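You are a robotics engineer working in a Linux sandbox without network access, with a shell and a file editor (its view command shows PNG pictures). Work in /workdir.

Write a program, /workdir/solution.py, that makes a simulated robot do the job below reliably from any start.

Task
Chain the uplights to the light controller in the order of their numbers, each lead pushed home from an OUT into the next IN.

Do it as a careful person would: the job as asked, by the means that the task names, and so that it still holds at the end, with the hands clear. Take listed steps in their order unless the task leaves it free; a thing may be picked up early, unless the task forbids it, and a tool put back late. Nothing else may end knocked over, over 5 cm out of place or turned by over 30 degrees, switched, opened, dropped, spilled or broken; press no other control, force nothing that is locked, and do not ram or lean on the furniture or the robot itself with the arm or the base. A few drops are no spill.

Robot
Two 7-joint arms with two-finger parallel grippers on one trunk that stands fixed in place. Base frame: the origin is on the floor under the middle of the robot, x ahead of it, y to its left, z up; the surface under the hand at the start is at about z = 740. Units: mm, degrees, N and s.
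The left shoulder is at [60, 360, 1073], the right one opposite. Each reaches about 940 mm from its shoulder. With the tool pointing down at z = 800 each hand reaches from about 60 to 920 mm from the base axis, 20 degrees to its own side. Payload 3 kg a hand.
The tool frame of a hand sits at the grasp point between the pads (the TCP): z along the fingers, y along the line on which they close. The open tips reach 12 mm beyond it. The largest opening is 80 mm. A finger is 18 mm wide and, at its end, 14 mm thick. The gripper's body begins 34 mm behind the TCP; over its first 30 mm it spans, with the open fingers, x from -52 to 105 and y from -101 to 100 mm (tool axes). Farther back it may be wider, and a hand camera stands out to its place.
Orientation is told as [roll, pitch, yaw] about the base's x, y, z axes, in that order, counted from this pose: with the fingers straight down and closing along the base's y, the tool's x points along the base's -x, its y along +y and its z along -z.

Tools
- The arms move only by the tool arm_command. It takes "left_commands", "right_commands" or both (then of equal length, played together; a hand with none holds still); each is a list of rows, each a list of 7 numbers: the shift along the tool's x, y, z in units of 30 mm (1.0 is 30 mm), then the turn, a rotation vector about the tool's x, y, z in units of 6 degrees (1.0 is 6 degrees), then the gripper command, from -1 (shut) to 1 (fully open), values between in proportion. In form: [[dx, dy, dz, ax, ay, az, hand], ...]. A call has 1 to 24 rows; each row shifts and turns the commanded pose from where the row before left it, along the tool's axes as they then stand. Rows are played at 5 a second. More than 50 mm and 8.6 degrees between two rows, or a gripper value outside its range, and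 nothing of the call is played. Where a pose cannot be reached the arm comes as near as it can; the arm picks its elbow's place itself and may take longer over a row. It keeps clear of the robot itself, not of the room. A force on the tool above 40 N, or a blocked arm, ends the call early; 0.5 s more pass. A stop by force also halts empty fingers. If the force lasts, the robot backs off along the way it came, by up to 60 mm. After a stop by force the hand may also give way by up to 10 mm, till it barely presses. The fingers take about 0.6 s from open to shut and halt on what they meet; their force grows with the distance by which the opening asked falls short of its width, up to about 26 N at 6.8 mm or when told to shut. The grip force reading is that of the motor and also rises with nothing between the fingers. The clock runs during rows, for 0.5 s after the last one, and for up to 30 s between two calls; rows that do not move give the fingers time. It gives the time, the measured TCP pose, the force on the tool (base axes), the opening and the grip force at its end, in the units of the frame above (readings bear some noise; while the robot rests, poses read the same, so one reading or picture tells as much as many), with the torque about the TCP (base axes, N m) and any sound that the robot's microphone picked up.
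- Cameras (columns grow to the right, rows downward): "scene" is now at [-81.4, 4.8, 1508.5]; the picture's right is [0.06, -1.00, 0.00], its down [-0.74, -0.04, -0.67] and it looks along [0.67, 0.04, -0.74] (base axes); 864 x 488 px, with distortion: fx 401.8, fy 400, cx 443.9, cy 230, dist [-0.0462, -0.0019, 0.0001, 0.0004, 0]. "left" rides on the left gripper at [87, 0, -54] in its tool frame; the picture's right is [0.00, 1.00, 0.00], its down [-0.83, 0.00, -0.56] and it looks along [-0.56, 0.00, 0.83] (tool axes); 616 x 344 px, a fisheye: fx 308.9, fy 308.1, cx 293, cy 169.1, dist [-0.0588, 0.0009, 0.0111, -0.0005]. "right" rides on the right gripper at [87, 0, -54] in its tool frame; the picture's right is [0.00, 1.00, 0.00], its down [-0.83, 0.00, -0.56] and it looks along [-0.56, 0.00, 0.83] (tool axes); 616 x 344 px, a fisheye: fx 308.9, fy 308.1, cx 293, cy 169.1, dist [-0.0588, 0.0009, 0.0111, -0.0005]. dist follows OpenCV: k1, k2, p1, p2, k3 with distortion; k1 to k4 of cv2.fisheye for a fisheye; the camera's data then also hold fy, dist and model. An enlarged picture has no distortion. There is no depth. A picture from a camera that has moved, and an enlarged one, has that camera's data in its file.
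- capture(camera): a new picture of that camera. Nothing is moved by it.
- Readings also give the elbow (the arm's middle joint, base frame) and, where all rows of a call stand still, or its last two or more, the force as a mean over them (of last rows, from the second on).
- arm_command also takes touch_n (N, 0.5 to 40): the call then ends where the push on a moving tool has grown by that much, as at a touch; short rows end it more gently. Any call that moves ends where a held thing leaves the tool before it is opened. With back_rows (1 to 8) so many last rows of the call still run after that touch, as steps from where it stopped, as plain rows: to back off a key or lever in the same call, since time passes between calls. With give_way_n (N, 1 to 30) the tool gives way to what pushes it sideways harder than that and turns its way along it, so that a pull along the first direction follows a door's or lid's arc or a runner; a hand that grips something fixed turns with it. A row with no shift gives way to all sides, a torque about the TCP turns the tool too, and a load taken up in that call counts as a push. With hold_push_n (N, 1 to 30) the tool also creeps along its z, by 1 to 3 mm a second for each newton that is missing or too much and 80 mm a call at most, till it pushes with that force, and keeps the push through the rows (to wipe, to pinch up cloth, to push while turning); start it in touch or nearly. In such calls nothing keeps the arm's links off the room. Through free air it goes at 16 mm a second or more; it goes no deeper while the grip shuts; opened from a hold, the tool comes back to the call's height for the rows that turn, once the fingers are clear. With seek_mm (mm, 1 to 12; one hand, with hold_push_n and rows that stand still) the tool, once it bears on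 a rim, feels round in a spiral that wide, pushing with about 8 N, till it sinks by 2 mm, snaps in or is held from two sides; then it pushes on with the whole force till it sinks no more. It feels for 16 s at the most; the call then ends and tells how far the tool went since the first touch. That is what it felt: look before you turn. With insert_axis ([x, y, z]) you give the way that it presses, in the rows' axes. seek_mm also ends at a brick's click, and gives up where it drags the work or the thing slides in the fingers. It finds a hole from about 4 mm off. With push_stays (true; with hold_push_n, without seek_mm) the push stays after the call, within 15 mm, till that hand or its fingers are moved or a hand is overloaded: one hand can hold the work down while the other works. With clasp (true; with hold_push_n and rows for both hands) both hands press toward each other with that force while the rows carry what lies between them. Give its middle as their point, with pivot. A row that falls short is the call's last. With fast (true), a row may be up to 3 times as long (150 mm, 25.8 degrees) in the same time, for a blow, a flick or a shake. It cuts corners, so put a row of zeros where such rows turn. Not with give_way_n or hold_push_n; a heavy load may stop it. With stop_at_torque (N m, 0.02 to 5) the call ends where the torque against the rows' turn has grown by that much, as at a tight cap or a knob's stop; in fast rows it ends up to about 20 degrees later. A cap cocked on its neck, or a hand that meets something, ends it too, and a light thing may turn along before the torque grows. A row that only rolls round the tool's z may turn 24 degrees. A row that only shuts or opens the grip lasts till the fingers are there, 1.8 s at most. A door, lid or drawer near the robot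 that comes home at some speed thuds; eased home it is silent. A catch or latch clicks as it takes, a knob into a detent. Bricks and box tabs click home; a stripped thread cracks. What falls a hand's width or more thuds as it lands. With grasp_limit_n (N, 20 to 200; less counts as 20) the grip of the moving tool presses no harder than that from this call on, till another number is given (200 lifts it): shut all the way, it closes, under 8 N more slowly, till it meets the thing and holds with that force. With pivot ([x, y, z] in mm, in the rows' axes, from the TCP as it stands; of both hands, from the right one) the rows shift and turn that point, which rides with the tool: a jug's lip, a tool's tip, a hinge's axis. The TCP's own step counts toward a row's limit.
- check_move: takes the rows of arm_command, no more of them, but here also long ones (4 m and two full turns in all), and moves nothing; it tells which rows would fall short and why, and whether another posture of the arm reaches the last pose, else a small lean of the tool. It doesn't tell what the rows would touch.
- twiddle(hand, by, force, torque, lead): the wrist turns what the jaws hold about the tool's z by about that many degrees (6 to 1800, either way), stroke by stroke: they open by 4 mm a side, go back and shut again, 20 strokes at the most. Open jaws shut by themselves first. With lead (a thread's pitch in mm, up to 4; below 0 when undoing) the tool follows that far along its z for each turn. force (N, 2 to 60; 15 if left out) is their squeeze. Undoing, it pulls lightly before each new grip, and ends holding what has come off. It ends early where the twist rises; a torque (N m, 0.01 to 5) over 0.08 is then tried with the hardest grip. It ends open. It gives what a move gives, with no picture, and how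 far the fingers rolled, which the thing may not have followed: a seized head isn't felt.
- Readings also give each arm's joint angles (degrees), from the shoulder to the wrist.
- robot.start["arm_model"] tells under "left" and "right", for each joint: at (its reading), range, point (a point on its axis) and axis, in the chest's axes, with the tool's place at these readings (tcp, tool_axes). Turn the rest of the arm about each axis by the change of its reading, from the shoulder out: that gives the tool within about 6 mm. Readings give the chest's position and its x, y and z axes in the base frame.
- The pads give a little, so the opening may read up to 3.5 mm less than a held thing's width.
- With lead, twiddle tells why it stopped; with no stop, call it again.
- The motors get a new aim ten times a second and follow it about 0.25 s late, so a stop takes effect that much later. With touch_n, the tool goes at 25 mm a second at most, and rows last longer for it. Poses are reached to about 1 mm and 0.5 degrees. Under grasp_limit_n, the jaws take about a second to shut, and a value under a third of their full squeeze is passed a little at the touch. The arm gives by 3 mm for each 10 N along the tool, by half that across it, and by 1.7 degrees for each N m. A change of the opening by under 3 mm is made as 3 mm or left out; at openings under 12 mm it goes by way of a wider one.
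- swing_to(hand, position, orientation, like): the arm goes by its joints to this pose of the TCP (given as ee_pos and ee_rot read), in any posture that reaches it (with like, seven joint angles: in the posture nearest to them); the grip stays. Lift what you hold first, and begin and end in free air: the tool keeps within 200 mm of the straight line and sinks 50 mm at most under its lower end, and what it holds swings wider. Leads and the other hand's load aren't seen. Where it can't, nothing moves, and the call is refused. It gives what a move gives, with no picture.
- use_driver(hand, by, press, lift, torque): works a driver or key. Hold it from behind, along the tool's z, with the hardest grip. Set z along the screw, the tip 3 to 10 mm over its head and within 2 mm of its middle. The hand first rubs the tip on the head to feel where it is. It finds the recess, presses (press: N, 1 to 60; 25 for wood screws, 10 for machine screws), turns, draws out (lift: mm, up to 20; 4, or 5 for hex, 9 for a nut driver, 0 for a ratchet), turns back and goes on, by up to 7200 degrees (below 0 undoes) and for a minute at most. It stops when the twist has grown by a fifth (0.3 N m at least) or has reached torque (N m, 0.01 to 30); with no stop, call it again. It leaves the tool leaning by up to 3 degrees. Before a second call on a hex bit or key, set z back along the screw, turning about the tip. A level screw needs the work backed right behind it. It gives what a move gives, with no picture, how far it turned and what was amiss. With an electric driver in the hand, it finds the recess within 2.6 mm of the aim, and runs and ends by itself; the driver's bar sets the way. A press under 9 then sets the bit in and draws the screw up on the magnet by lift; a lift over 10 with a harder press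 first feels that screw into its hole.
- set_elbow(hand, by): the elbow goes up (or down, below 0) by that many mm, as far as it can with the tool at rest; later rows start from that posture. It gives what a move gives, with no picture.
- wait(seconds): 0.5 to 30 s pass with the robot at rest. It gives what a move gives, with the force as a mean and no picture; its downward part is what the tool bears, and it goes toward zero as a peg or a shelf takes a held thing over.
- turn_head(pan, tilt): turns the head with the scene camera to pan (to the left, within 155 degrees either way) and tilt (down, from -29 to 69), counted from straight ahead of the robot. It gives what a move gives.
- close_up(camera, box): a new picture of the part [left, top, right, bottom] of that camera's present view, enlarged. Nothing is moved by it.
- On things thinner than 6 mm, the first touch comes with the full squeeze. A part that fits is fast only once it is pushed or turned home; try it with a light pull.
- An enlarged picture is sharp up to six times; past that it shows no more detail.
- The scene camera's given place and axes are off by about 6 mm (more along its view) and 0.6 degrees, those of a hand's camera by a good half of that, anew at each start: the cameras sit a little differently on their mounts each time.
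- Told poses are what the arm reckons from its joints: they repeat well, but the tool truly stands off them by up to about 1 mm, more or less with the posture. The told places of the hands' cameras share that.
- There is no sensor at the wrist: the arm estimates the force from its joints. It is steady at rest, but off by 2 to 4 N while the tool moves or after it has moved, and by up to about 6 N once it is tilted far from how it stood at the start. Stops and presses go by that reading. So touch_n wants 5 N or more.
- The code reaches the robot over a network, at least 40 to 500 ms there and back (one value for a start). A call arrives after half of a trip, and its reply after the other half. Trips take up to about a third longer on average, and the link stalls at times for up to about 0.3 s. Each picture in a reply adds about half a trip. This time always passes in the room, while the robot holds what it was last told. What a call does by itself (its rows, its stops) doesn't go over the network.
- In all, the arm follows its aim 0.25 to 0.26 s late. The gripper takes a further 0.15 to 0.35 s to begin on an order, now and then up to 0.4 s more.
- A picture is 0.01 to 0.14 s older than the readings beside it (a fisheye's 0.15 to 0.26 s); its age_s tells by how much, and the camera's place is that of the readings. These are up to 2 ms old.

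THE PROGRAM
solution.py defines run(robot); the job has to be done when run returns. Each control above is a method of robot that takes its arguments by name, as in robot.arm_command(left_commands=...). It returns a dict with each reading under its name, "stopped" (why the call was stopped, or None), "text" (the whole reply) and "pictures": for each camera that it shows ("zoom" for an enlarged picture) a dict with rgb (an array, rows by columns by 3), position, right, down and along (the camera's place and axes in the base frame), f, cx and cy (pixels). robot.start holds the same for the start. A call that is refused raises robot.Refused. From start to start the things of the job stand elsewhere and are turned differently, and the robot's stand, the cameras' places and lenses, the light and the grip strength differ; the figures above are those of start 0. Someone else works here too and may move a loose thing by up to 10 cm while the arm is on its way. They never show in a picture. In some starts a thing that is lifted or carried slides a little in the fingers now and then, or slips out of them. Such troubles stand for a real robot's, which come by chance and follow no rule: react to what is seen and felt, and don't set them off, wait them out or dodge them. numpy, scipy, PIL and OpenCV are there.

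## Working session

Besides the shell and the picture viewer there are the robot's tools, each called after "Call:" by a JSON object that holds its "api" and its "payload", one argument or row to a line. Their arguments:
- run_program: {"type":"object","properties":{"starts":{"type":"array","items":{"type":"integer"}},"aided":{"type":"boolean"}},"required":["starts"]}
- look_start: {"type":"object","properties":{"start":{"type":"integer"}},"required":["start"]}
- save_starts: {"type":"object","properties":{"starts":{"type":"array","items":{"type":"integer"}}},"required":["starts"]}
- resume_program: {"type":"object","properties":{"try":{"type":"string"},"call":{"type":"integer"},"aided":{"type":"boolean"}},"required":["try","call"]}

Start 0 reads:
clock: 0.0
left_ee_pos: [554.1, 203.0, 1158.6]
left_ee_rot: [0.0, 0.0, 0.1]
left_ft_force: [0.0, 0.0, 0.0]
left_ft_torque: [0.0, 0.0, 0.0]
left_opening: 80.0
left_finger_force: 0.0
left_joint angles: [10.4, -7.8, 6.8, 114.5, 1.0, 73.3, 16.9]
left_elbow: [96.1, 344.0, 1396.9]
right_ee_pos: [494.5, -275.0, 1110.2]
right_ee_rot: [0.0, -0.2, 0.1]
right_ft_force: [0.0, 0.0, 0.0]
right_ft_torque: [0.0, 0.0, 0.0]
right_opening: 80.0
right_finger_force: 0.1
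right_joint angles: [5.8, -20.0, 4.7, 134.0, 1.8, 65.8, 9.4]
right_elbow: [28.8, -356.0, 1397.9]
chest position: [0.0, 0.1, 1073.0]
chest axes: [[1.0, 0.0004, 0.0], [-0.0004, 1.0, 0.0], [0.0, 0.0, 1.0]]
head pan, tilt: [3.3, 48.0]
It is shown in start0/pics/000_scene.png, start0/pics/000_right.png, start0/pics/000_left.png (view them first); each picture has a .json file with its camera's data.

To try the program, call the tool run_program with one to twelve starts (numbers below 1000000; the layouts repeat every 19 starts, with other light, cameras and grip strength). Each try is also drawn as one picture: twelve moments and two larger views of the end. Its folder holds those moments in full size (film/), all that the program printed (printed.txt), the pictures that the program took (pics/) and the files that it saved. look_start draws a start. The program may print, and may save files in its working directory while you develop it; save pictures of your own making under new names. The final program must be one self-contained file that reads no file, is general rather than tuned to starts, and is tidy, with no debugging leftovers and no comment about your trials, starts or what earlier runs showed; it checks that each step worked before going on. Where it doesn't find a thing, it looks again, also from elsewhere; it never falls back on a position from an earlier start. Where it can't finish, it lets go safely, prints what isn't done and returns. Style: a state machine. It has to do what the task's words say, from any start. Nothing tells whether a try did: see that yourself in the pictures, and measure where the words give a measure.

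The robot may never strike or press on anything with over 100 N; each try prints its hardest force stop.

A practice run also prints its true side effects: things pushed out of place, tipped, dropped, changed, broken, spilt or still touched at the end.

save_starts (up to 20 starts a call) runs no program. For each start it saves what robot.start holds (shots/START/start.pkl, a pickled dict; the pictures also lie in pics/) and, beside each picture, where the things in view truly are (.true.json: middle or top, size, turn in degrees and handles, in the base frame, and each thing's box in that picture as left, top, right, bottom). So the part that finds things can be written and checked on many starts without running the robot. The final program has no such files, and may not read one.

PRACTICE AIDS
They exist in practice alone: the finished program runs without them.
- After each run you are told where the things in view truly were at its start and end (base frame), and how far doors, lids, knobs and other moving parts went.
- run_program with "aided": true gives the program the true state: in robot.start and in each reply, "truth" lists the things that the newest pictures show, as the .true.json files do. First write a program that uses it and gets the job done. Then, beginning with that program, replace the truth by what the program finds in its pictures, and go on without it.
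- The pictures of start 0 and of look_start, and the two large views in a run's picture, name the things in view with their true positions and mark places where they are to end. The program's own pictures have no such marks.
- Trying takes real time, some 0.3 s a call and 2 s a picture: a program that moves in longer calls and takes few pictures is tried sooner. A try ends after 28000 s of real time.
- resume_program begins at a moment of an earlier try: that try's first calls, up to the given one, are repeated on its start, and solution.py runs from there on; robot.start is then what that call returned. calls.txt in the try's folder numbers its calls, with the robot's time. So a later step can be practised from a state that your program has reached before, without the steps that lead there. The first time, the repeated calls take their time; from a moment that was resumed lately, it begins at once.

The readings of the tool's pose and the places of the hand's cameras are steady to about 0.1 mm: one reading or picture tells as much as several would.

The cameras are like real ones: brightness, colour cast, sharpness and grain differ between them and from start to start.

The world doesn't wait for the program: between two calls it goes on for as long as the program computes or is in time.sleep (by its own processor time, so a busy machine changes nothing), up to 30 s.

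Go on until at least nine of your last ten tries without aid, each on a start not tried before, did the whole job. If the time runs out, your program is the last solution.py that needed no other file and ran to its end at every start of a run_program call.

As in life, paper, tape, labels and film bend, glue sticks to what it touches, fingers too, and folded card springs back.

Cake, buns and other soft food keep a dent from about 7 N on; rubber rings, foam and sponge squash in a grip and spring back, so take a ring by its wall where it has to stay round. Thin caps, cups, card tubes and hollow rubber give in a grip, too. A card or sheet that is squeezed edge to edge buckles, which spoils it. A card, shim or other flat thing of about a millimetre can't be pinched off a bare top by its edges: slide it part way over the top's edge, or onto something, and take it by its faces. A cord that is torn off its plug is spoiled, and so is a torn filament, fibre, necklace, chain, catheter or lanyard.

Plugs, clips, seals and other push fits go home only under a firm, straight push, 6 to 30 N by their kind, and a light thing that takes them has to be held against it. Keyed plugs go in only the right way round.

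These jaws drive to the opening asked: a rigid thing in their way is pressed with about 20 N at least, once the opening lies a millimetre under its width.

```bash
cd /workdir; ls -laR . | head -50; cat start0/pics/*.json; nproc; free -g; python3 -c "import cv2, scipy, numpy; print(cv2.__version__, scipy.__version__, numpy.__version__)"; pip list 2>/dev/null
```

```text
.:
total 16
drwxr-xr-x  4 agent agent 4096 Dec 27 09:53 .
drwxr-xr-x 22 root  root  4096 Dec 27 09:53 ..
drwxr-xr-x  2 agent agent 4096 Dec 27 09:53 pics
drwxr-xr-x  3 agent agent 4096 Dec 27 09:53 start0

./pics:
total 8
drwxr-xr-x 2 agent agent 4096 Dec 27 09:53 .
drwxr-xr-x 4 agent agent 4096 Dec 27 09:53 ..

./start0:
total 12
drwxr-xr-x 3 agent agent 4096 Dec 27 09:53 .
drwxr-xr-x 4 agent agent 4096 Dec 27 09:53 ..
drwxr-xr-x 2 agent agent 4096 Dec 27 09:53 pics

./start0/pics:
total 1276
drwxr-xr-x 2 agent agent   4096 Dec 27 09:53 .
drwxr-xr-x 3 agent agent   4096 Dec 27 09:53 ..
-rw-r--r-- 1 agent agent    270 Jan  1  1970 000_left.json
-rw-r--r-- 1 agent agent 355817 Jan  1  1970 000_left.png
-rw-r--r-- 1 agent agent    271 Jan  1  1970 000_right.json
-rw-r--r-- 1 agent agent 292292 Jan  1  1970 000_right.png
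-rw-r--r-- 1 agent agent    271 Jan  1  1970 000_scene.json
-rw-r--r-- 1 agent agent 631735 Jan  1  1970 000_scene.png
{"position": [467.7, 203.6, 1211.8], "right": [-0.0011, 1.0, -0.001], "down": [0.8272, 0.0015, 0.5618], "along": [0.5618, -0.0002, -0.8272], "f": 308.9, "cx": 293.0, "cy": 169.1, "fy": 308.1, "dist": [-0.0588, 0.0009, 0.0111, -0.0005], "model": "fisheye", "age_s": 0.19}{"position": [408.0, -276.3, 1163.8], "right": [-0.0022, 1.0, 0.0002], "down": [0.8257, 0.0018, 0.5641], "along": [0.5641, 0.0014, -0.8257], "f": 308.9, "cx": 293.0, "cy": 169.1, "fy": 308.1, "dist": [-0.0588, 0.0009, 0.0111, -0.0005], "model": "fisheye", "age_s": 0.232}{"position": [-81.4, 4.8, 1508.5], "right": [0.0585, -0.9983, 0.0], "down": [-0.742, -0.0435, -0.669], "along": [0.6678, 0.0392, -0.7433], "f": 401.8, "cx": 443.9, "cy": 230.0, "fy": 400.0, "dist": [-0.0462, -0.0019, 0.0001, 0.0004, 0], "model": "radial", "age_s": 0.046}2
               total        used        free      shared  buff/cache   available
Mem:               3           0           3           0           0           3
Swap:              0           0           0
4.12.0 1.16.1 2.3.5
```

View /workdir/start0/pics/000_scene.png

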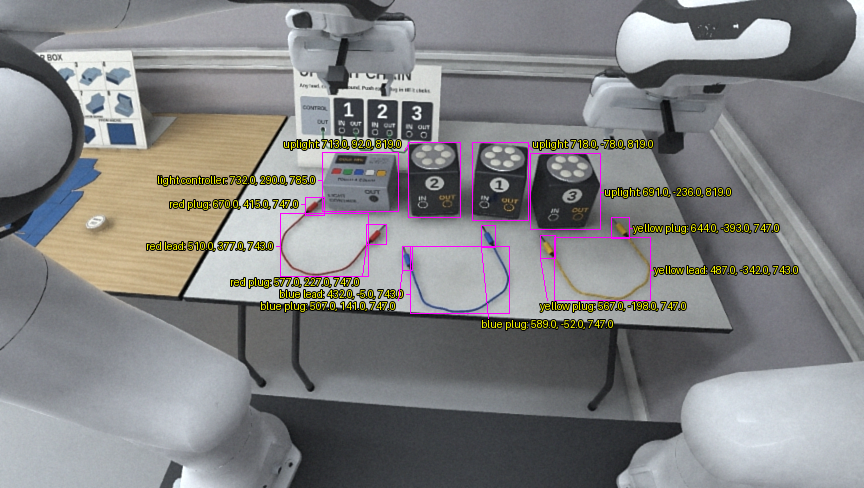

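View /workdir/start0/pics/000_right.png

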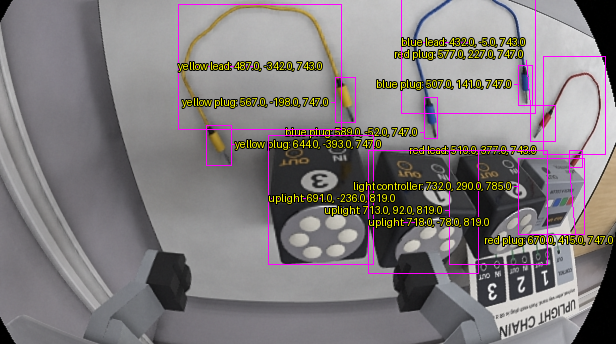

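View /workdir/start0/pics/000_left.png

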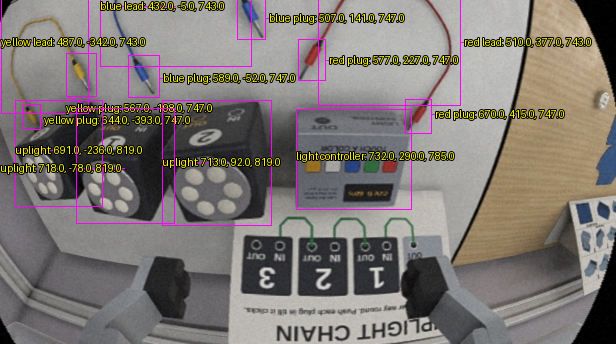

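Call:
{"api": "save_starts", "payload": {
  "starts": [0,1,2,3,4,5,6,7,8,9,10,11,12,13,14,15,16,17,18]
}}

```text
shots/0: start.pkl, pics/000_scene.true.json, pics/000_right.true.json, pics/000_left.true.json
shots/1: start.pkl, pics/000_scene.true.json, pics/000_right.true.json, pics/000_left.true.json
shots/2: start.pkl, pics/000_scene.true.json, pics/000_right.true.json, pics/000_left.true.json
shots/3: start.pkl, pics/000_scene.true.json, pics/000_right.true.json, pics/000_left.true.json
shots/4: start.pkl, pics/000_scene.true.json, pics/000_right.true.json, pics/000_left.true.json
shots/5: start.pkl, pics/000_scene.true.json, pics/000_right.true.json, pics/000_left.true.json
shots/6: start.pkl, pics/000_scene.true.json, pics/000_right.true.json, pics/000_left.true.json
shots/7: start.pkl, pics/000_scene.true.json, pics/000_right.true.json, pics/000_left.true.json
shots/8: start.pkl, pics/000_scene.true.json, pics/000_right.true.json, pics/000_left.true.json
shots/9: start.pkl, pics/000_scene.true.json, pics/000_right.true.json, pics/000_left.true.json
shots/10: start.pkl, pics/000_scene.true.json, pics/000_right.true.json, pics/000_left.true.json
shots/11: start.pkl, pics/000_scene.true.json, pics/000_right.true.json, pics/000_left.true.json
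shots/12: start.pkl, pics/000_scene.true.json, pics/000_right.true.json, pics/000_left.true.json
shots/13: start.pkl, pics/000_scene.true.json, pics/000_right.true.json, pics/000_left.true.json
shots/14: start.pkl, pics/000_scene.true.json, pics/000_right.true.json, pics/000_left.true.json
shots/15: start.pkl, pics/000_scene.true.json, pics/000_right.true.json, pics/000_left.true.json
shots/16: start.pkl, pics/000_scene.true.json, pics/000_right.true.json, pics/000_left.true.json
shots/17: start.pkl, pics/000_scene.true.json, pics/000_right.true.json, pics/000_left.true.json
shots/18: start.pkl, pics/000_scene.true.json, pics/000_right.true.json, pics/000_left.true.json
```

```bash
cd /workdir; ls -R shots/0; cat shots/0/pics/000_scene.true.json; echo; python3 -c "
import pickle
s=pickle.load(open('shots/0/start.pkl','rb'))
for k,v in s.items():
    if k=='pictures':
        for c,p in v.items():
            print(c,{a:(b if a!='rgb' else b.shape) for a,b in p.items()})
    else: print(k,':',v)
"
```

```text
shots/0:
pics
start.pkl

shots/0/pics:
000_left.json
000_left.png
000_left.true.json
000_right.json
000_right.png
000_right.true.json
000_scene.json
000_scene.png
000_scene.true.json
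{"time_s": 0.0, "things": [{"name": "red lead", "centre": [510.0, 377.0, 743.0], "corners": [[448.0, 334.0, 742.0], [546.0, 242.0, 747.0], [638.0, 431.0, 747.0], [521.0, 459.0, 742.0]], "top_z": 747.0, "box": [280, 213, 368, 276]}, {"name": "red plug", "centre": [670.0, 415.0, 747.0], "size": [15.0, 15.0, 74.0], "yaw": -116.0, "tilt": 90, "foot_top_z": [740.0, 755.0], "box": [305, 197, 324, 215]}, {"name": "red plug", "centre": [577.0, 227.0, 747.0], "size": [15.0, 15.0, 74.0], "yaw": -116.0, "tilt": 90, "foot_top_z": [740.0, 755.0], "box": [366, 224, 386, 244]}, {"name": "blue lead", "centre": [432.0, -5.0, 743.0], "corners": [[381.0, 74.0, 742.0], [442.0, -94.0, 742.0], [557.0, -66.0, 747.0], [475.0, 127.0, 747.0]], "top_z": 747.0, "box": [410, 246, 509, 313]}, {"name": "blue plug", "centre": [507.0, 141.0, 747.0], "size": [15.0, 15.0, 74.0], "yaw": -67.0, "tilt": 90, "foot_top_z": [740.0, 755.0], "box": [402, 246, 412, 270]}, {"name": "blue plug", "centre": [589.0, -52.0, 747.0], "size": [15.0, 15.0, 74.0], "yaw": -67.0, "tilt": 90, "foot_top_z": [740.0, 755.0], "box": [481, 225, 495, 247]}, {"name": "yellow lead", "centre": [487.0, -342.0, 743.0], "corners": [[438.0, -260.0, 742.0], [485.0, -424.0, 742.0], [611.0, -406.0, 747.0], [534.0, -210.0, 747.0]], "top_z": 747.0, "box": [554, 237, 650, 300]}, {"name": "yellow plug", "centre": [567.0, -198.0, 747.0], "size": [15.0, 15.0, 74.0], "yaw": -69.0, "tilt": 90, "foot_top_z": [740.0, 755.0], "box": [540, 235, 555, 258]}, {"name": "yellow plug", "centre": [644.0, -393.0, 747.0], "size": [15.0, 15.0, 74.0], "yaw": -69.0, "tilt": 90, "foot_top_z": [740.0, 755.0], "box": [611, 217, 629, 238]}, {"name": "uplight", "centre": [691.0, -236.0, 819.0], "size": [125.0, 125.0, 159.0], "yaw": -84.0, "tilt": 0, "foot_top_z": [740.0,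 899.0], "box": [530, 153, 600, 229]}, {"name": "uplight", "centre": [713.0, 92.0, 819.0], "size": [125.0, 125.0, 159.0], "yaw": -83.0, "tilt": 0, "foot_top_z": [740.0, 899.0], "box": [408, 142, 460, 217]}, {"name": "uplight", "centre": [718.0, -78.0, 819.0], "size": [125.0, 125.0, 159.0], "yaw": -96.0, "tilt": 0, "foot_top_z": [740.0, 899.0], "box": [472, 142, 528, 220]}, {"name": "light controller", "centre": [732.0, 290.0, 785.0], "size": [170.0, 140.0, 90.0], "yaw": -90.0, "tilt": 0, "foot_top_z": [740.0, 830.0], "box": [322, 152, 398, 211]}]}
stopped : None
text : clock: 0.0
left_ee_pos: [554.1, 203.0, 1158.6]
left_ee_rot: [0.0, 0.0, 0.1]
left_ft_force: [0.0, 0.0, 0.0]
left_ft_torque: [0.0, 0.0, 0.0]
left_opening: 80.0
left_finger_force: 0.0
left_joint angles: [10.4, -7.8, 6.8, 114.5, 1.0, 73.3, 16.9]
left_elbow: [96.1, 344.0, 1396.9]
right_ee_pos: [494.5, -275.0, 1110.2]
right_ee_rot: [0.0, -0.2, 0.1]
right_ft_force: [0.0, 0.0, 0.0]
right_ft_torque: [0.0, 0.0, 0.0]
right_opening: 80.0
right_finger_force: 0.1
right_joint angles: [5.8, -20.0, 4.7, 134.0, 1.8, 65.8, 9.4]
right_elbow: [28.8, -356.0, 1397.9]
chest position: [0.0, 0.1, 1073.0]
chest axes: [[1.0, 0.0004, 0.0], [-0.0004, 1.0, 0.0], [0.0, 0.0, 1.0]]
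head pan, tilt: [3.3, 48.0]
clock : 0.0
left_ee_pos : [554.1, 203.0, 1158.6]
left_ee_rot : [0.0, 0.0, 0.1]
left_ft_force : [0.0, 0.0, 0.0]
left_ft_torque : [0.0, 0.0, 0.0]
left_opening : 80.0
left_finger_force : 0.0
left_joint angles : [10.4, -7.8, 6.8, 114.5, 1.0, 73.3, 16.9]
left_elbow : [96.1, 344.0, 1396.9]
right_ee_pos : [494.5, -275.0, 1110.2]
right_ee_rot : [0.0, -0.2, 0.1]
right_ft_force : [0.0, 0.0, 0.0]
right_ft_torque : [0.0, 0.0, 0.0]
right_opening : 80.0
right_finger_force : 0.1
right_joint angles : [5.8, -20.0, 4.7, 134.0, 1.8, 65.8, 9.4]
right_elbow : [28.8, -356.0, 1397.9]
chest position : [0.0, 0.1, 1073.0]
chest axes : [[1.0, 0.0004, 0.0], [-0.0004, 1.0, 0.0], [0.0, 0.0, 1.0]]
head pan, tilt : [3.3, 48.0]
scene {'position': array([ -81.4,    4.8, 1508.5]), 'right': array([ 0.0585, -0.9983,  0.    ]), 'down': array([-0.742 , -0.0435, -0.669 ]), 'along': array([ 0.6678,  0.0392, -0.7433]), 'f': 401.8, 'cx': 443.9, 'cy': 230.0, 'fy': 400.0, 'dist': array([-0.0462, -0.0019,  0.0001,  0.0004,  0.    ]), 'model': 'radial', 'age_s': 0.046, 'rgb': (488, 864, 3)}
right {'position': array([ 408. , -276.3, 1163.8]), 'right': array([-2.2e-03,  1.0e+00,  2.0e-04]), 'down': array([0.8257, 0.0018, 0.5641]), 'along': array([ 0.5641,  0.0014, -0.8257]), 'f': 308.9, 'cx': 293.0, 'cy': 169.1, 'fy': 308.1, 'dist': array([-0.0588,  0.0009,  0.0111, -0.0005]), 'model': 'fisheye', 'age_s': 0.232, 'rgb': (344, 616, 3)}
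left {'position': array([ 467.7,  203.6, 1211.8]), 'right': array([-0.0011,  1.    , -0.001 ]), 'down': array([0.8272, 0.0015, 0.5618]), 'along': array([ 5.618e-01, -2.000e-04, -8.272e-01]), 'f': 308.9, 'cx': 293.0, 'cy': 169.1, 'fy': 308.1, 'dist': array([-0.0588,  0.0009,  0.0111, -0.0005]), 'model': 'fisheye', 'age_s': 0.19, 'rgb': (344, 616, 3)}
arm_model : {'left': {'at': [10.38, -7.83, 6.84, 114.52, 0.98, 73.26, 16.92], 'range': [[-164.0, 164.0], [-99.0, 99.0], [-164.0, 164.0], [6.0, 174.0], [-164.0, 164.0], [-33.0, 179.0], [-209.0, 119.0]], 'point': [[60.0, 360.0, 0.0], [60.0, 360.0, 0.0], [17.6, 367.8, 313.1], [95.7, 343.5, 324.2], [469.9, 228.5, 292.6], [469.9, 228.5, 292.6], [554.1, 202.9, 185.6]], 'axis': [[0.0, 0.0, -1.0], [0.1802, 0.9836, 0.0], [0.1341, -0.0246, -0.9907], [0.2949, 0.9554, 0.0162], [-0.9164, 0.278, 0.288], [0.2903, 0.9569, -0.0002], [0.0, 0.0002, 1.0]], 'slides': [False, False, False, False, False, False, False], 'tcp': [554.1, 202.9, 85.6], 'tool_axes': [[-1.0, -0.0008, 0.0], [-0.0008, 1.0, -0.0002], [0.0, -0.0002, -1.0]]}, 'right': {'at': [5.84, -20.03, 4.73, 134.0, 1.8, 65.81, 9.44], 'range': [[-164.0, 164.0], [-99.0, 99.0], [-164.0, 164.0], [6.0, 174.0], [-164.0, 164.0], [-33.0, 179.0], [-209.0, 119.0]], 'point': [[60.0, -360.0, 0.0], [60.0, -360.0, 0.0], [-47.7, -371.0, 296.9], [28.5, -356.4, 325.0], [407.0, -290.0, 244.0], [407.0, -290.0, 244.0], [494.1, -275.3, 137.2]], 'axis': [[0.0, 0.0, 1.0], [-0.1018, 0.9948, 0.0], [-0.3407, -0.0348, 0.9395], [-0.1785, 0.9835, -0.0282], [0.9006, 0.1518, -0.4072], [-0.166, 0.9861, 0.0004], [0.0027, 0.0009, -1.0]], 'slides': [False, False, False, False, False, False, False], 'tcp': [494.4, -275.2, 37.2], 'tool_axes': [[-1.0, -0.002, -0.0027], [-0.002, 1.0, 0.0009], [0.0027, 0.0009, -1.0]]}}
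```

```bash
cd /workdir; mkdir -p v; python3 -c "
import cv2,numpy as np
for g in range(0,19,6):
    ims=[]
    for i in range(g,min(g+6,19)):
        im=cv2.imread(f'shots/{i}/pics/000_scene.png')
        cv2.putText(im,str(i),(10,30),0,1,(0,0,255),2)
        ims.append(im)
    while len(ims)<6: ims.append(np.zeros_like(ims[0]))
    cv2.imwrite(f'v/m{g}.png',np.vstack([np.hstack(ims[j:j+2]) for j in (0,2,4)]))
"
```

```text
(no output)
```

View /workdir/v/m0.png

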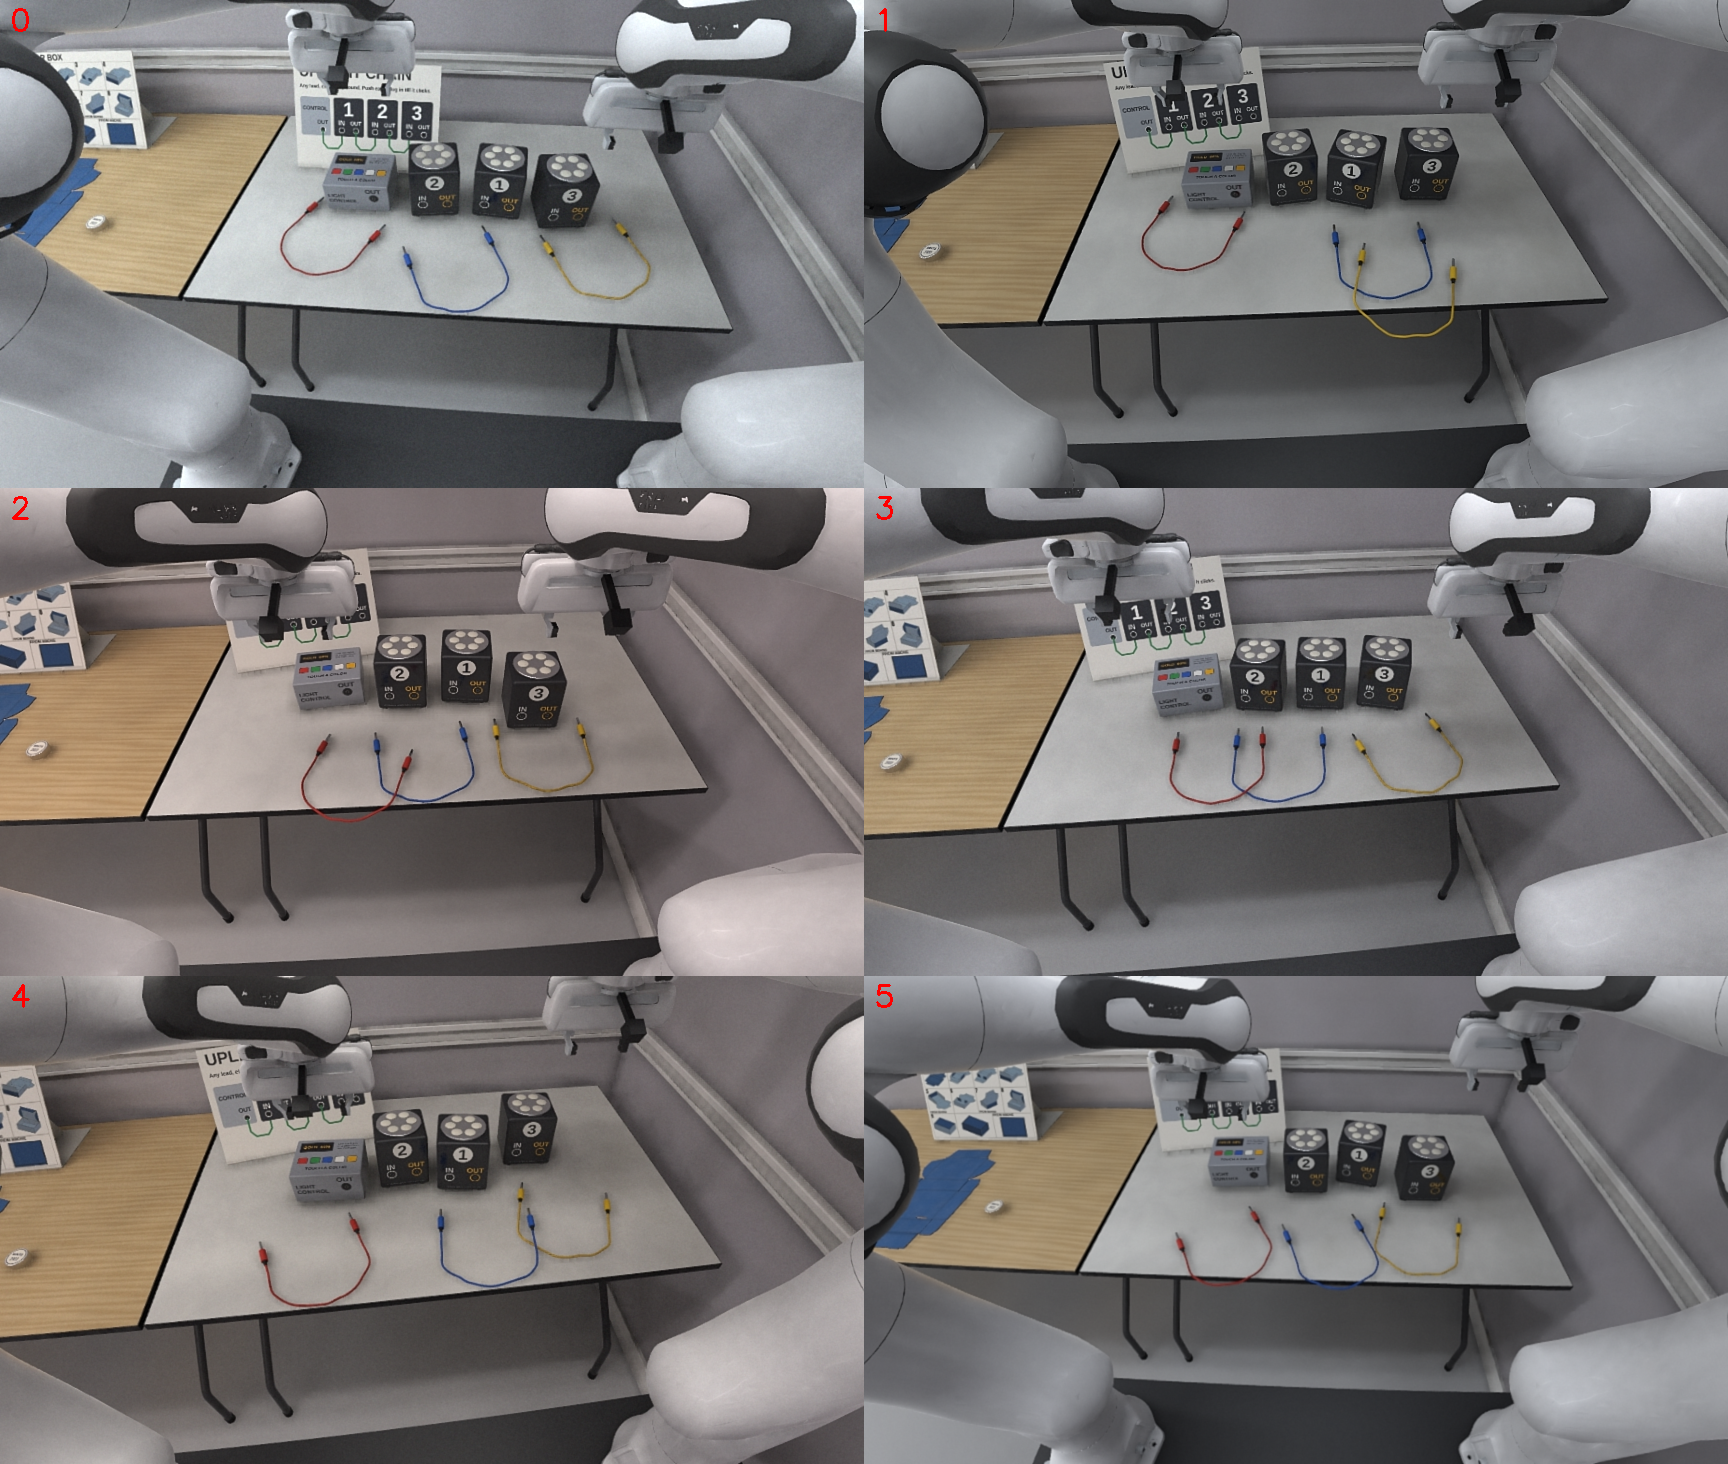

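View /workdir/v/m6.png

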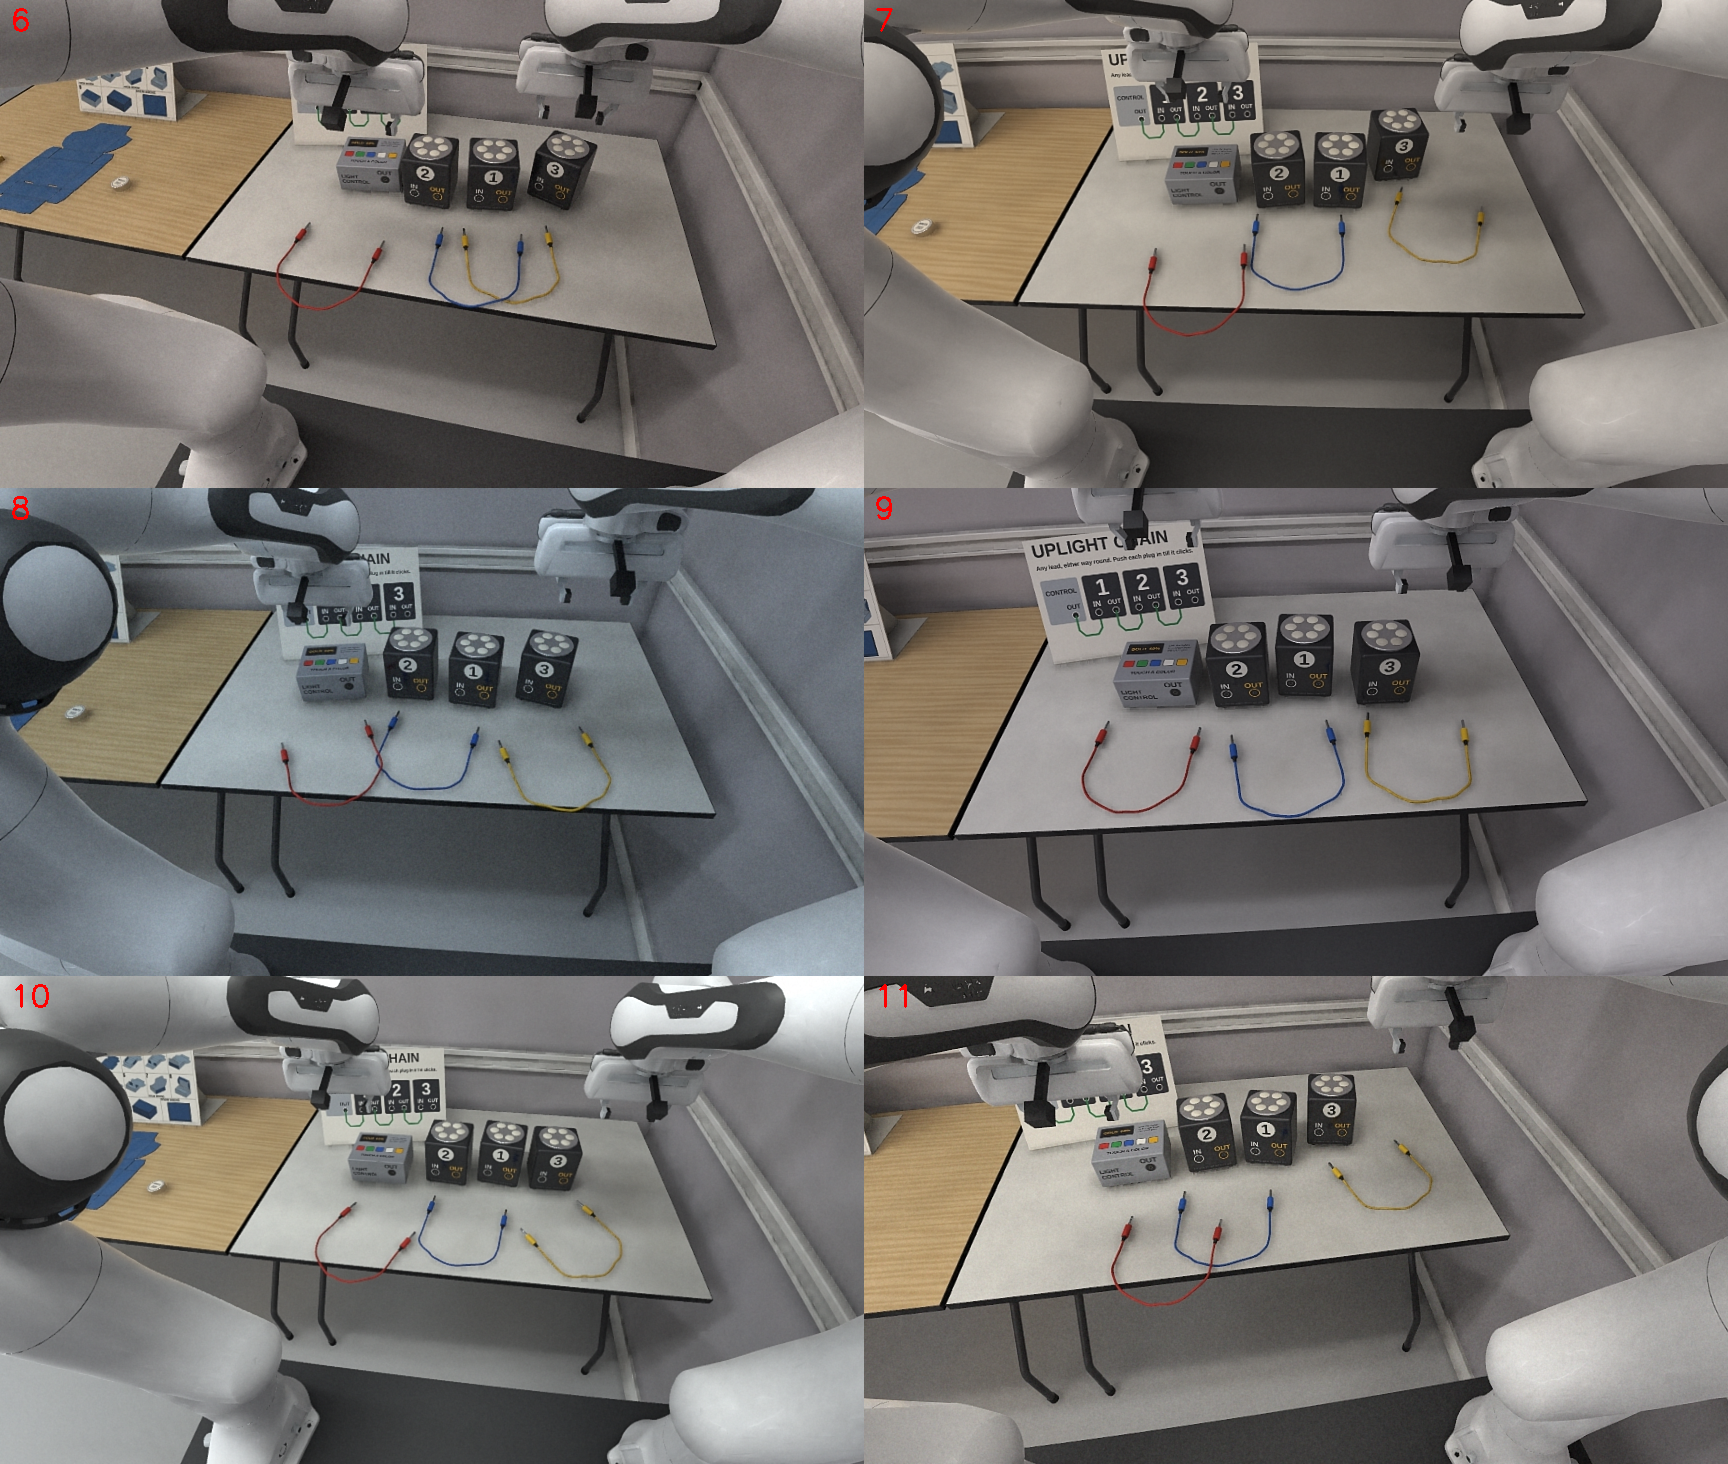

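View /workdir/v/m12.png

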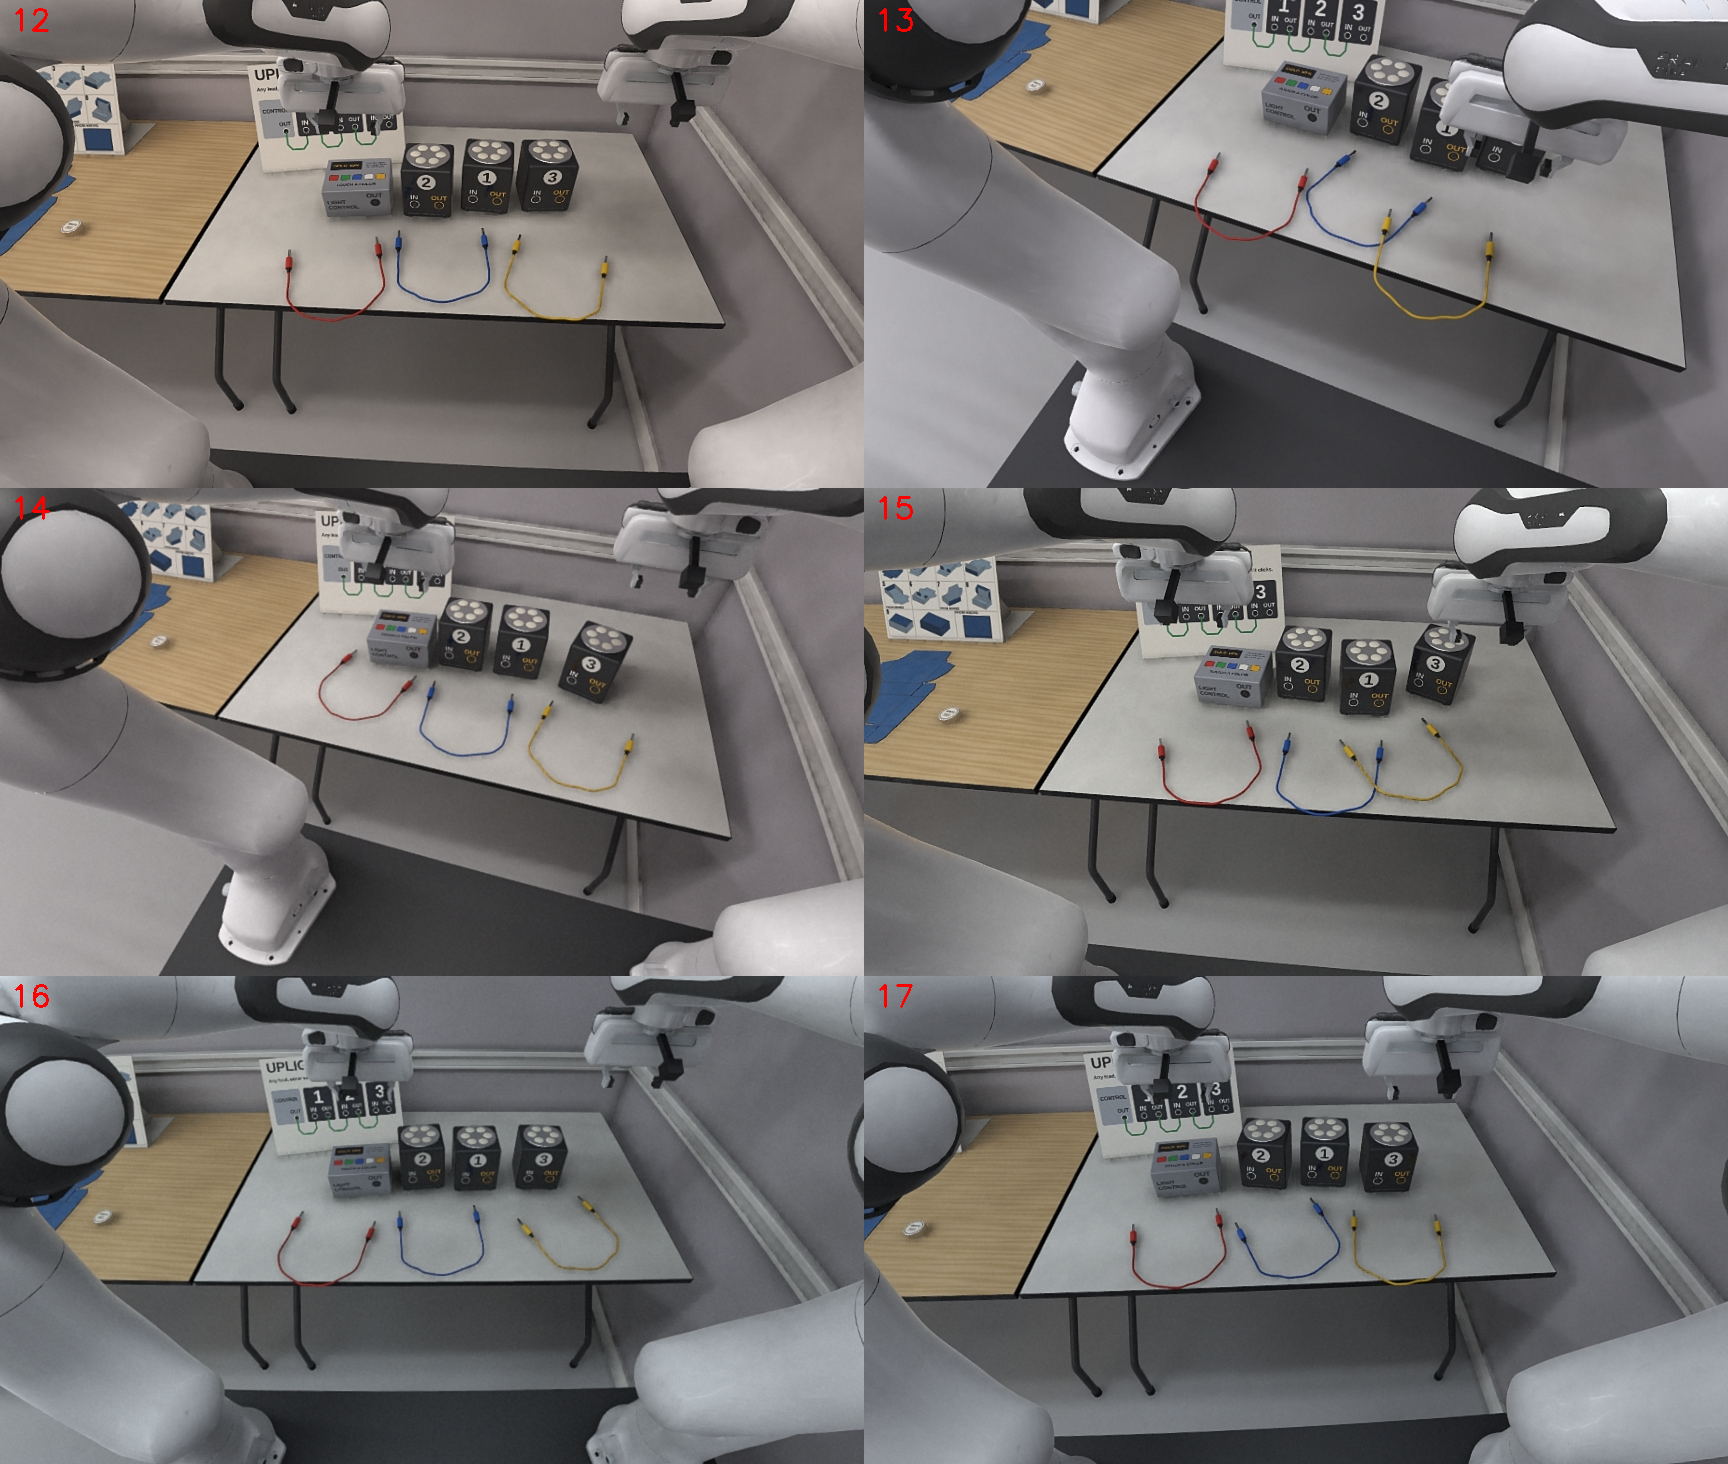

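```bash
cd /workdir; python3 -c "
import json,pickle
for i in range(19):
    s=pickle.load(open(f'shots/{i}/start.pkl','rb'))
    print('==',i,s['left_ee_pos'],s['right_ee_pos'],s['head pan, tilt'],s['pictures']['scene']['position'],s['chest position'])
    t=json.load(open(f'shots/{i}/pics/000_scene.true.json'))['things']
    print('  '+' | '.join('%s %s %s %s'%(a['name'][:7],[int(v) for v in a['centre']],int(a['yaw']),[int(v) for v in a['size']] if 'plug' not in a['name'] else '') for a in t if 'lead' not in a['name'] and 'plug' not in a['name']))
    print('  '+' | '.join('%s %s %s'%(a['name'][:-5],[int(v) for v in a['centre']][:2],int(a['yaw'])) for a in t if 'plug' in a['name']))
"
```

```text
== 0 [554.1, 203.0, 1158.6] [494.5, -275.0, 1110.2] [3.3, 48.0] [ -81.4    4.8 1508.5] [0.0, 0.1, 1073.0]
  uplight [691, -236, 819] -84 [125, 125, 159] | uplight [713, 92, 819] -83 [125, 125, 159] | uplight [718, -78, 819] -96 [125, 125, 159] | light c [732, 290, 785] -90 [170, 140, 90]
  red [670, 415] -116 | red [577, 227] -116 | blue [507, 141] -67 | blue [589, -52] -67 | yellow [567, -198] -69 | yellow [644, -393] -69
== 1 [652.4, 183.2, 1107.0] [547.4, -303.4, 1150.4] [-2.9, 46.7] [ -80.1   -4.3 1510.4] [-0.2, -0.1, 1072.9]
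  light c [807, 195, 785] -89 [170, 140, 90] | uplight [803, 9, 819] -82 [125, 125, 159] | uplight [800, -341, 819] -93 [125, 125, 159] | uplight [787, -160, 819] -110 [125, 125, 159]
  red [753, 338] -110 | red [682, 140] -110 | blue [622, -95] -90 | blue [622, -305] -90 | yellow [560, -153] -106 | yellow [501, -352] -105
== 2 [510.0, 182.5, 1143.3] [457.4, -248.0, 1167.8] [-3.6, 44.2] [ -78.    -5.4 1514.1] [0.0, -0.0, 1073.1]
  uplight [727, -274, 819] -92 [125, 125, 159]
  red [641, 234] -108 | red [579, 33] -107 | blue [638, 108] -83 | blue [664, -101] -83 | yellow [667, -182] -92 | yellow [659, -392] -92
== 3 [547.0, 208.8, 1167.7] [513.9, -352.8, 1130.6] [-5.5, 43.3] [ -77.5   -8.4 1515.4] [-0.2, -0.2, 1072.7]
  uplight [809, -287, 819] -105 [125, 125, 159]
  red [671, 248] -90 | red [670, 38] -91 | blue [670, 100] -94 | blue [655, -109] -94 | yellow [626, -194] -74 | yellow [682, -396] -74
== 4 [566.0, 132.5, 1101.9] [580.1, -344.2, 1180.3] [-7.5, 46.5] [ -80.5  -10.9 1510.7] [-0.2, -0.1, 1072.9]
  light c [786, 178, 785] -94 [170, 140, 90] | uplight [807, -1, 819] -87 [125, 125, 159] | uplight [850, -334, 819] -94 [125, 125, 159] | uplight [772, -153, 819] -99 [125, 125, 159]
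  red [564, 324] -72 | red [630, 125] -72 | blue [614, -79] -96 | blue [591, -289] -96 | yellow [683, -289] -108 | yellow [619, -489] -108
== 5 [520.5, 192.1, 1131.9] [555.4, -326.3, 1185.4] [1.9, 46.6] [ -80.     2.8 1510.6] [0.1, 0.2, 1073.0]
  uplight [749, -299, 819] -89 [125, 125, 159] | uplight [770, 35, 819] -88 [125, 125, 159] | light c [801, 236, 785] -86 [170, 140, 90]
  red [510, 356] -60 | red [615, 175] -60 | blue [548, 79] -68 | blue [594, -112] -68 | yellow [642, -185] -104 | yellow [589, -386] -106
== 6 [460.5, 242.2, 1140.5] [559.0, -89.9, 1142.4] [10.8, 46.9] [ -81.8   15.7 1510.1] [-0.1, -0.2, 1073.1]
  uplight [774, 40, 819] -83 [125, 125, 159] | uplight [832, -142, 819] -113 [125, 125, 159] | uplight [756, 198, 819] -91 [125, 125, 159]
  red [540, 484] -96 | red [517, 278] -96 | blue [590, 141] -89 | blue [605, -57] -89 | yellow [597, 80] -77 | yellow [648, -124] -78
== 7 [582.0, 215.7, 1108.5] [525.9, -296.3, 1093.3] [1.8, 49.2] [ -82.5    2.6 1506.8] [-0.0, 0.0, 1073.1]
  uplight [719, 93, 819] -82 [125, 125, 159] | light c [736, 287, 785] -87 [170, 140, 90] | uplight [718, -60, 819] -91 [125, 125, 159] | uplight [830, -214, 819] -82 [125, 125, 159]
  red [478, 366] -85 | red [495, 159] -85 | blue [595, 142] -90 | blue [596, -68] -90 | yellow [706, -222] -109 | yellow [638, -420] -109
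== 8 [608.8, 284.8, 1088.1] [541.5, -182.8, 1187.2] [3.7, 44.0] [ -77.8    5.5 1514.4] [0.1, -0.0, 1073.1]
  uplight [838, 155, 819] -92 [125, 125, 159] | light c [832, 369, 785] -82 [170, 140, 90]
  red [566, 431] -63 | red [657, 247] -65 | blue [692, 188] -102 | blue [647, -17] -102 | yellow [605, -83] -73 | yellow [665, -284] -73
== 9 [587.6, 174.2, 1186.2] [533.6, -233.9, 1125.7] [-3.4, 47.7] [ -81.1   -4.9 1508.9] [-0.1, 0.1, 1072.9]
  uplight [705, -221, 819] -90 [125, 125, 159] | uplight [719, 101, 819] -90 [125, 125, 159] | uplight [741, -48, 819] -95 [125, 125, 159] | light c [740, 290, 785] -91 [170, 140, 90]
  red [594, 405] -99 | red [562, 198] -99 | blue [535, 117] -82 | blue [566, -90] -82 | yellow [583, -174] -100 | yellow [547, -381] -100
== 10 [551.7, 291.1, 1116.7] [583.5, -282.0, 1119.2] [6.9, 46.7] [ -80.6   10.1 1510.4] [0.1, 0.2, 1073.0]
  uplight [802, -211, 819] -89 [125, 125, 159] | light c [786, 306, 785] -90 [170, 140, 90] | uplight [795, 96, 819] -95 [125, 125, 159] | uplight [808, -61, 819] -98 [125, 125, 159]
  red [590, 366] -116 | red [500, 177] -115 | blue [640, 131] -98 | blue [609, -77] -98 | yellow [549, -142] -53 | yellow [675, -310] -53
== 11 [467.2, 223.1, 1154.1] [533.8, -306.7, 1188.1] [-9.1, 47.4] [ -81.7  -13.1 1509.4] [0.0, -0.1, 1073.1]
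  
  red [609, 284] -101 | red [570, 80] -102 | blue [673, 163] -97 | blue [647, -46] -97 | yellow [725, -223] -71 | yellow [793, -422] -71
== 12 [578.6, 194.6, 1115.1] [610.3, -327.4, 1133.6] [2.6, 43.9] [ -77.7    4.  1514.5] [-0.1, -0.1, 1072.9]
  uplight [818, 77, 819] -91 [125, 125, 159] | uplight [857, -226, 819] -86 [125, 125, 159] | light c [822, 261, 785] -84 [170, 140, 90]
  red [586, 389] -75 | red [640, 187] -75 | blue [665, 141] -85 | blue [685, -68] -85 | yellow [669, -148] -107 | yellow [607, -348] -107
== 13 [541.7, 351.8, 1171.4] [406.5, -55.7, 1085.9] [21.3, 52.6] [ -91.3   28.4 1502. ] [-0.0, 0.0, 1073.0]
  
  red [536, 502] -82 | red [565, 295] -82 | blue [664, 231] -111 | blue [588, 35] -111 | yellow [521, 91] -86 | yellow [539, -116] -85
== 14 [514.6, 269.4, 1108.8] [568.6, -188.3, 1149.6] [15.4, 50.8] [ -86.9   21.2 1504.5] [-0.1, -0.0, 1072.9]
  uplight [736, -161, 819] -107 [125, 125, 159] | uplight [754, 186, 819] -88 [125, 125, 159] | light c [730, 359, 785] -84 [170, 140, 90] | uplight [763, 35, 819] -87 [125, 125, 159]
  red [654, 503] -106 | red [596, 301] -106 | blue [589, 235] -87 | blue [599, 26] -87 | yellow [604, -69] -105 | yellow [549, -271] -105
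== 15 [538.7, 241.5, 1137.6] [568.5, -231.4, 1110.0] [4.5, 44.1] [ -78.     6.7 1514.2] [-0.1, 0.0, 1073.0]
  uplight [814, -65, 819] -87 [125, 125, 159] | uplight [885, -258, 819] -115 [125, 125, 159]
  red [596, 403] -68 | red [674, 208] -68 | blue [638, 113] -94 | blue [632, -103] -98 | yellow [630, -28] -59 | yellow [720, -228] -61
== 16 [601.3, 144.5, 1128.0] [547.7, -359.7, 1187.1] [0.0, 45.6] [ -79.1   -0.  1512. ] [-0.1, 0.1, 1073.0]
  uplight [789, 46, 819] -83 [125, 125, 159] | light c [771, 222, 785] -85 [170, 140, 90] | uplight [783, -110, 819] -88 [125, 125, 159] | uplight [789, -297, 819] -92 [125, 125, 159]
  red [603, 381] -101 | red [565, 175] -101 | blue [603, 101] -84 | blue [625, -108] -84 | yellow [576, -236] -65 | yellow [665, -426] -65
== 17 [635.3, 185.9, 1113.9] [521.8, -233.1, 1179.2] [-2.9, 44.2] [ -77.9   -4.3 1514.1] [-0.2, 0.1, 1073.2]
  uplight [840, 44, 819] -99 [125, 125, 159] | light c [834, 261, 785] -85 [170, 140, 90]
  red [623, 371] -77 | red [670, 167] -77 | blue [618, 109] -67 | blue [699, -85] -67 | yellow [646, -176] -97 | yellow [620, -385] -97
== 18 [459.0, 295.3, 1140.1] [504.3, -167.2, 1084.0] [1.4, 47.8] [ -81.1    2.  1508.8] [-0.0, -0.0, 1073.2]
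  uplight [747, -197, 819] -103 [125, 125, 159] | uplight [731, -11, 819] -102 [125, 125, 159] | uplight [737, 163, 819] -80 [125, 125, 159] | light c [727, 349, 785] -95 [170, 140, 90]
  red [486, 473] -67 | red [568, 280] -67 | blue [561, 209] -84 | blue [583, 0] -84 | yellow [512, -89] -69 | yellow [588, -285] -69
```

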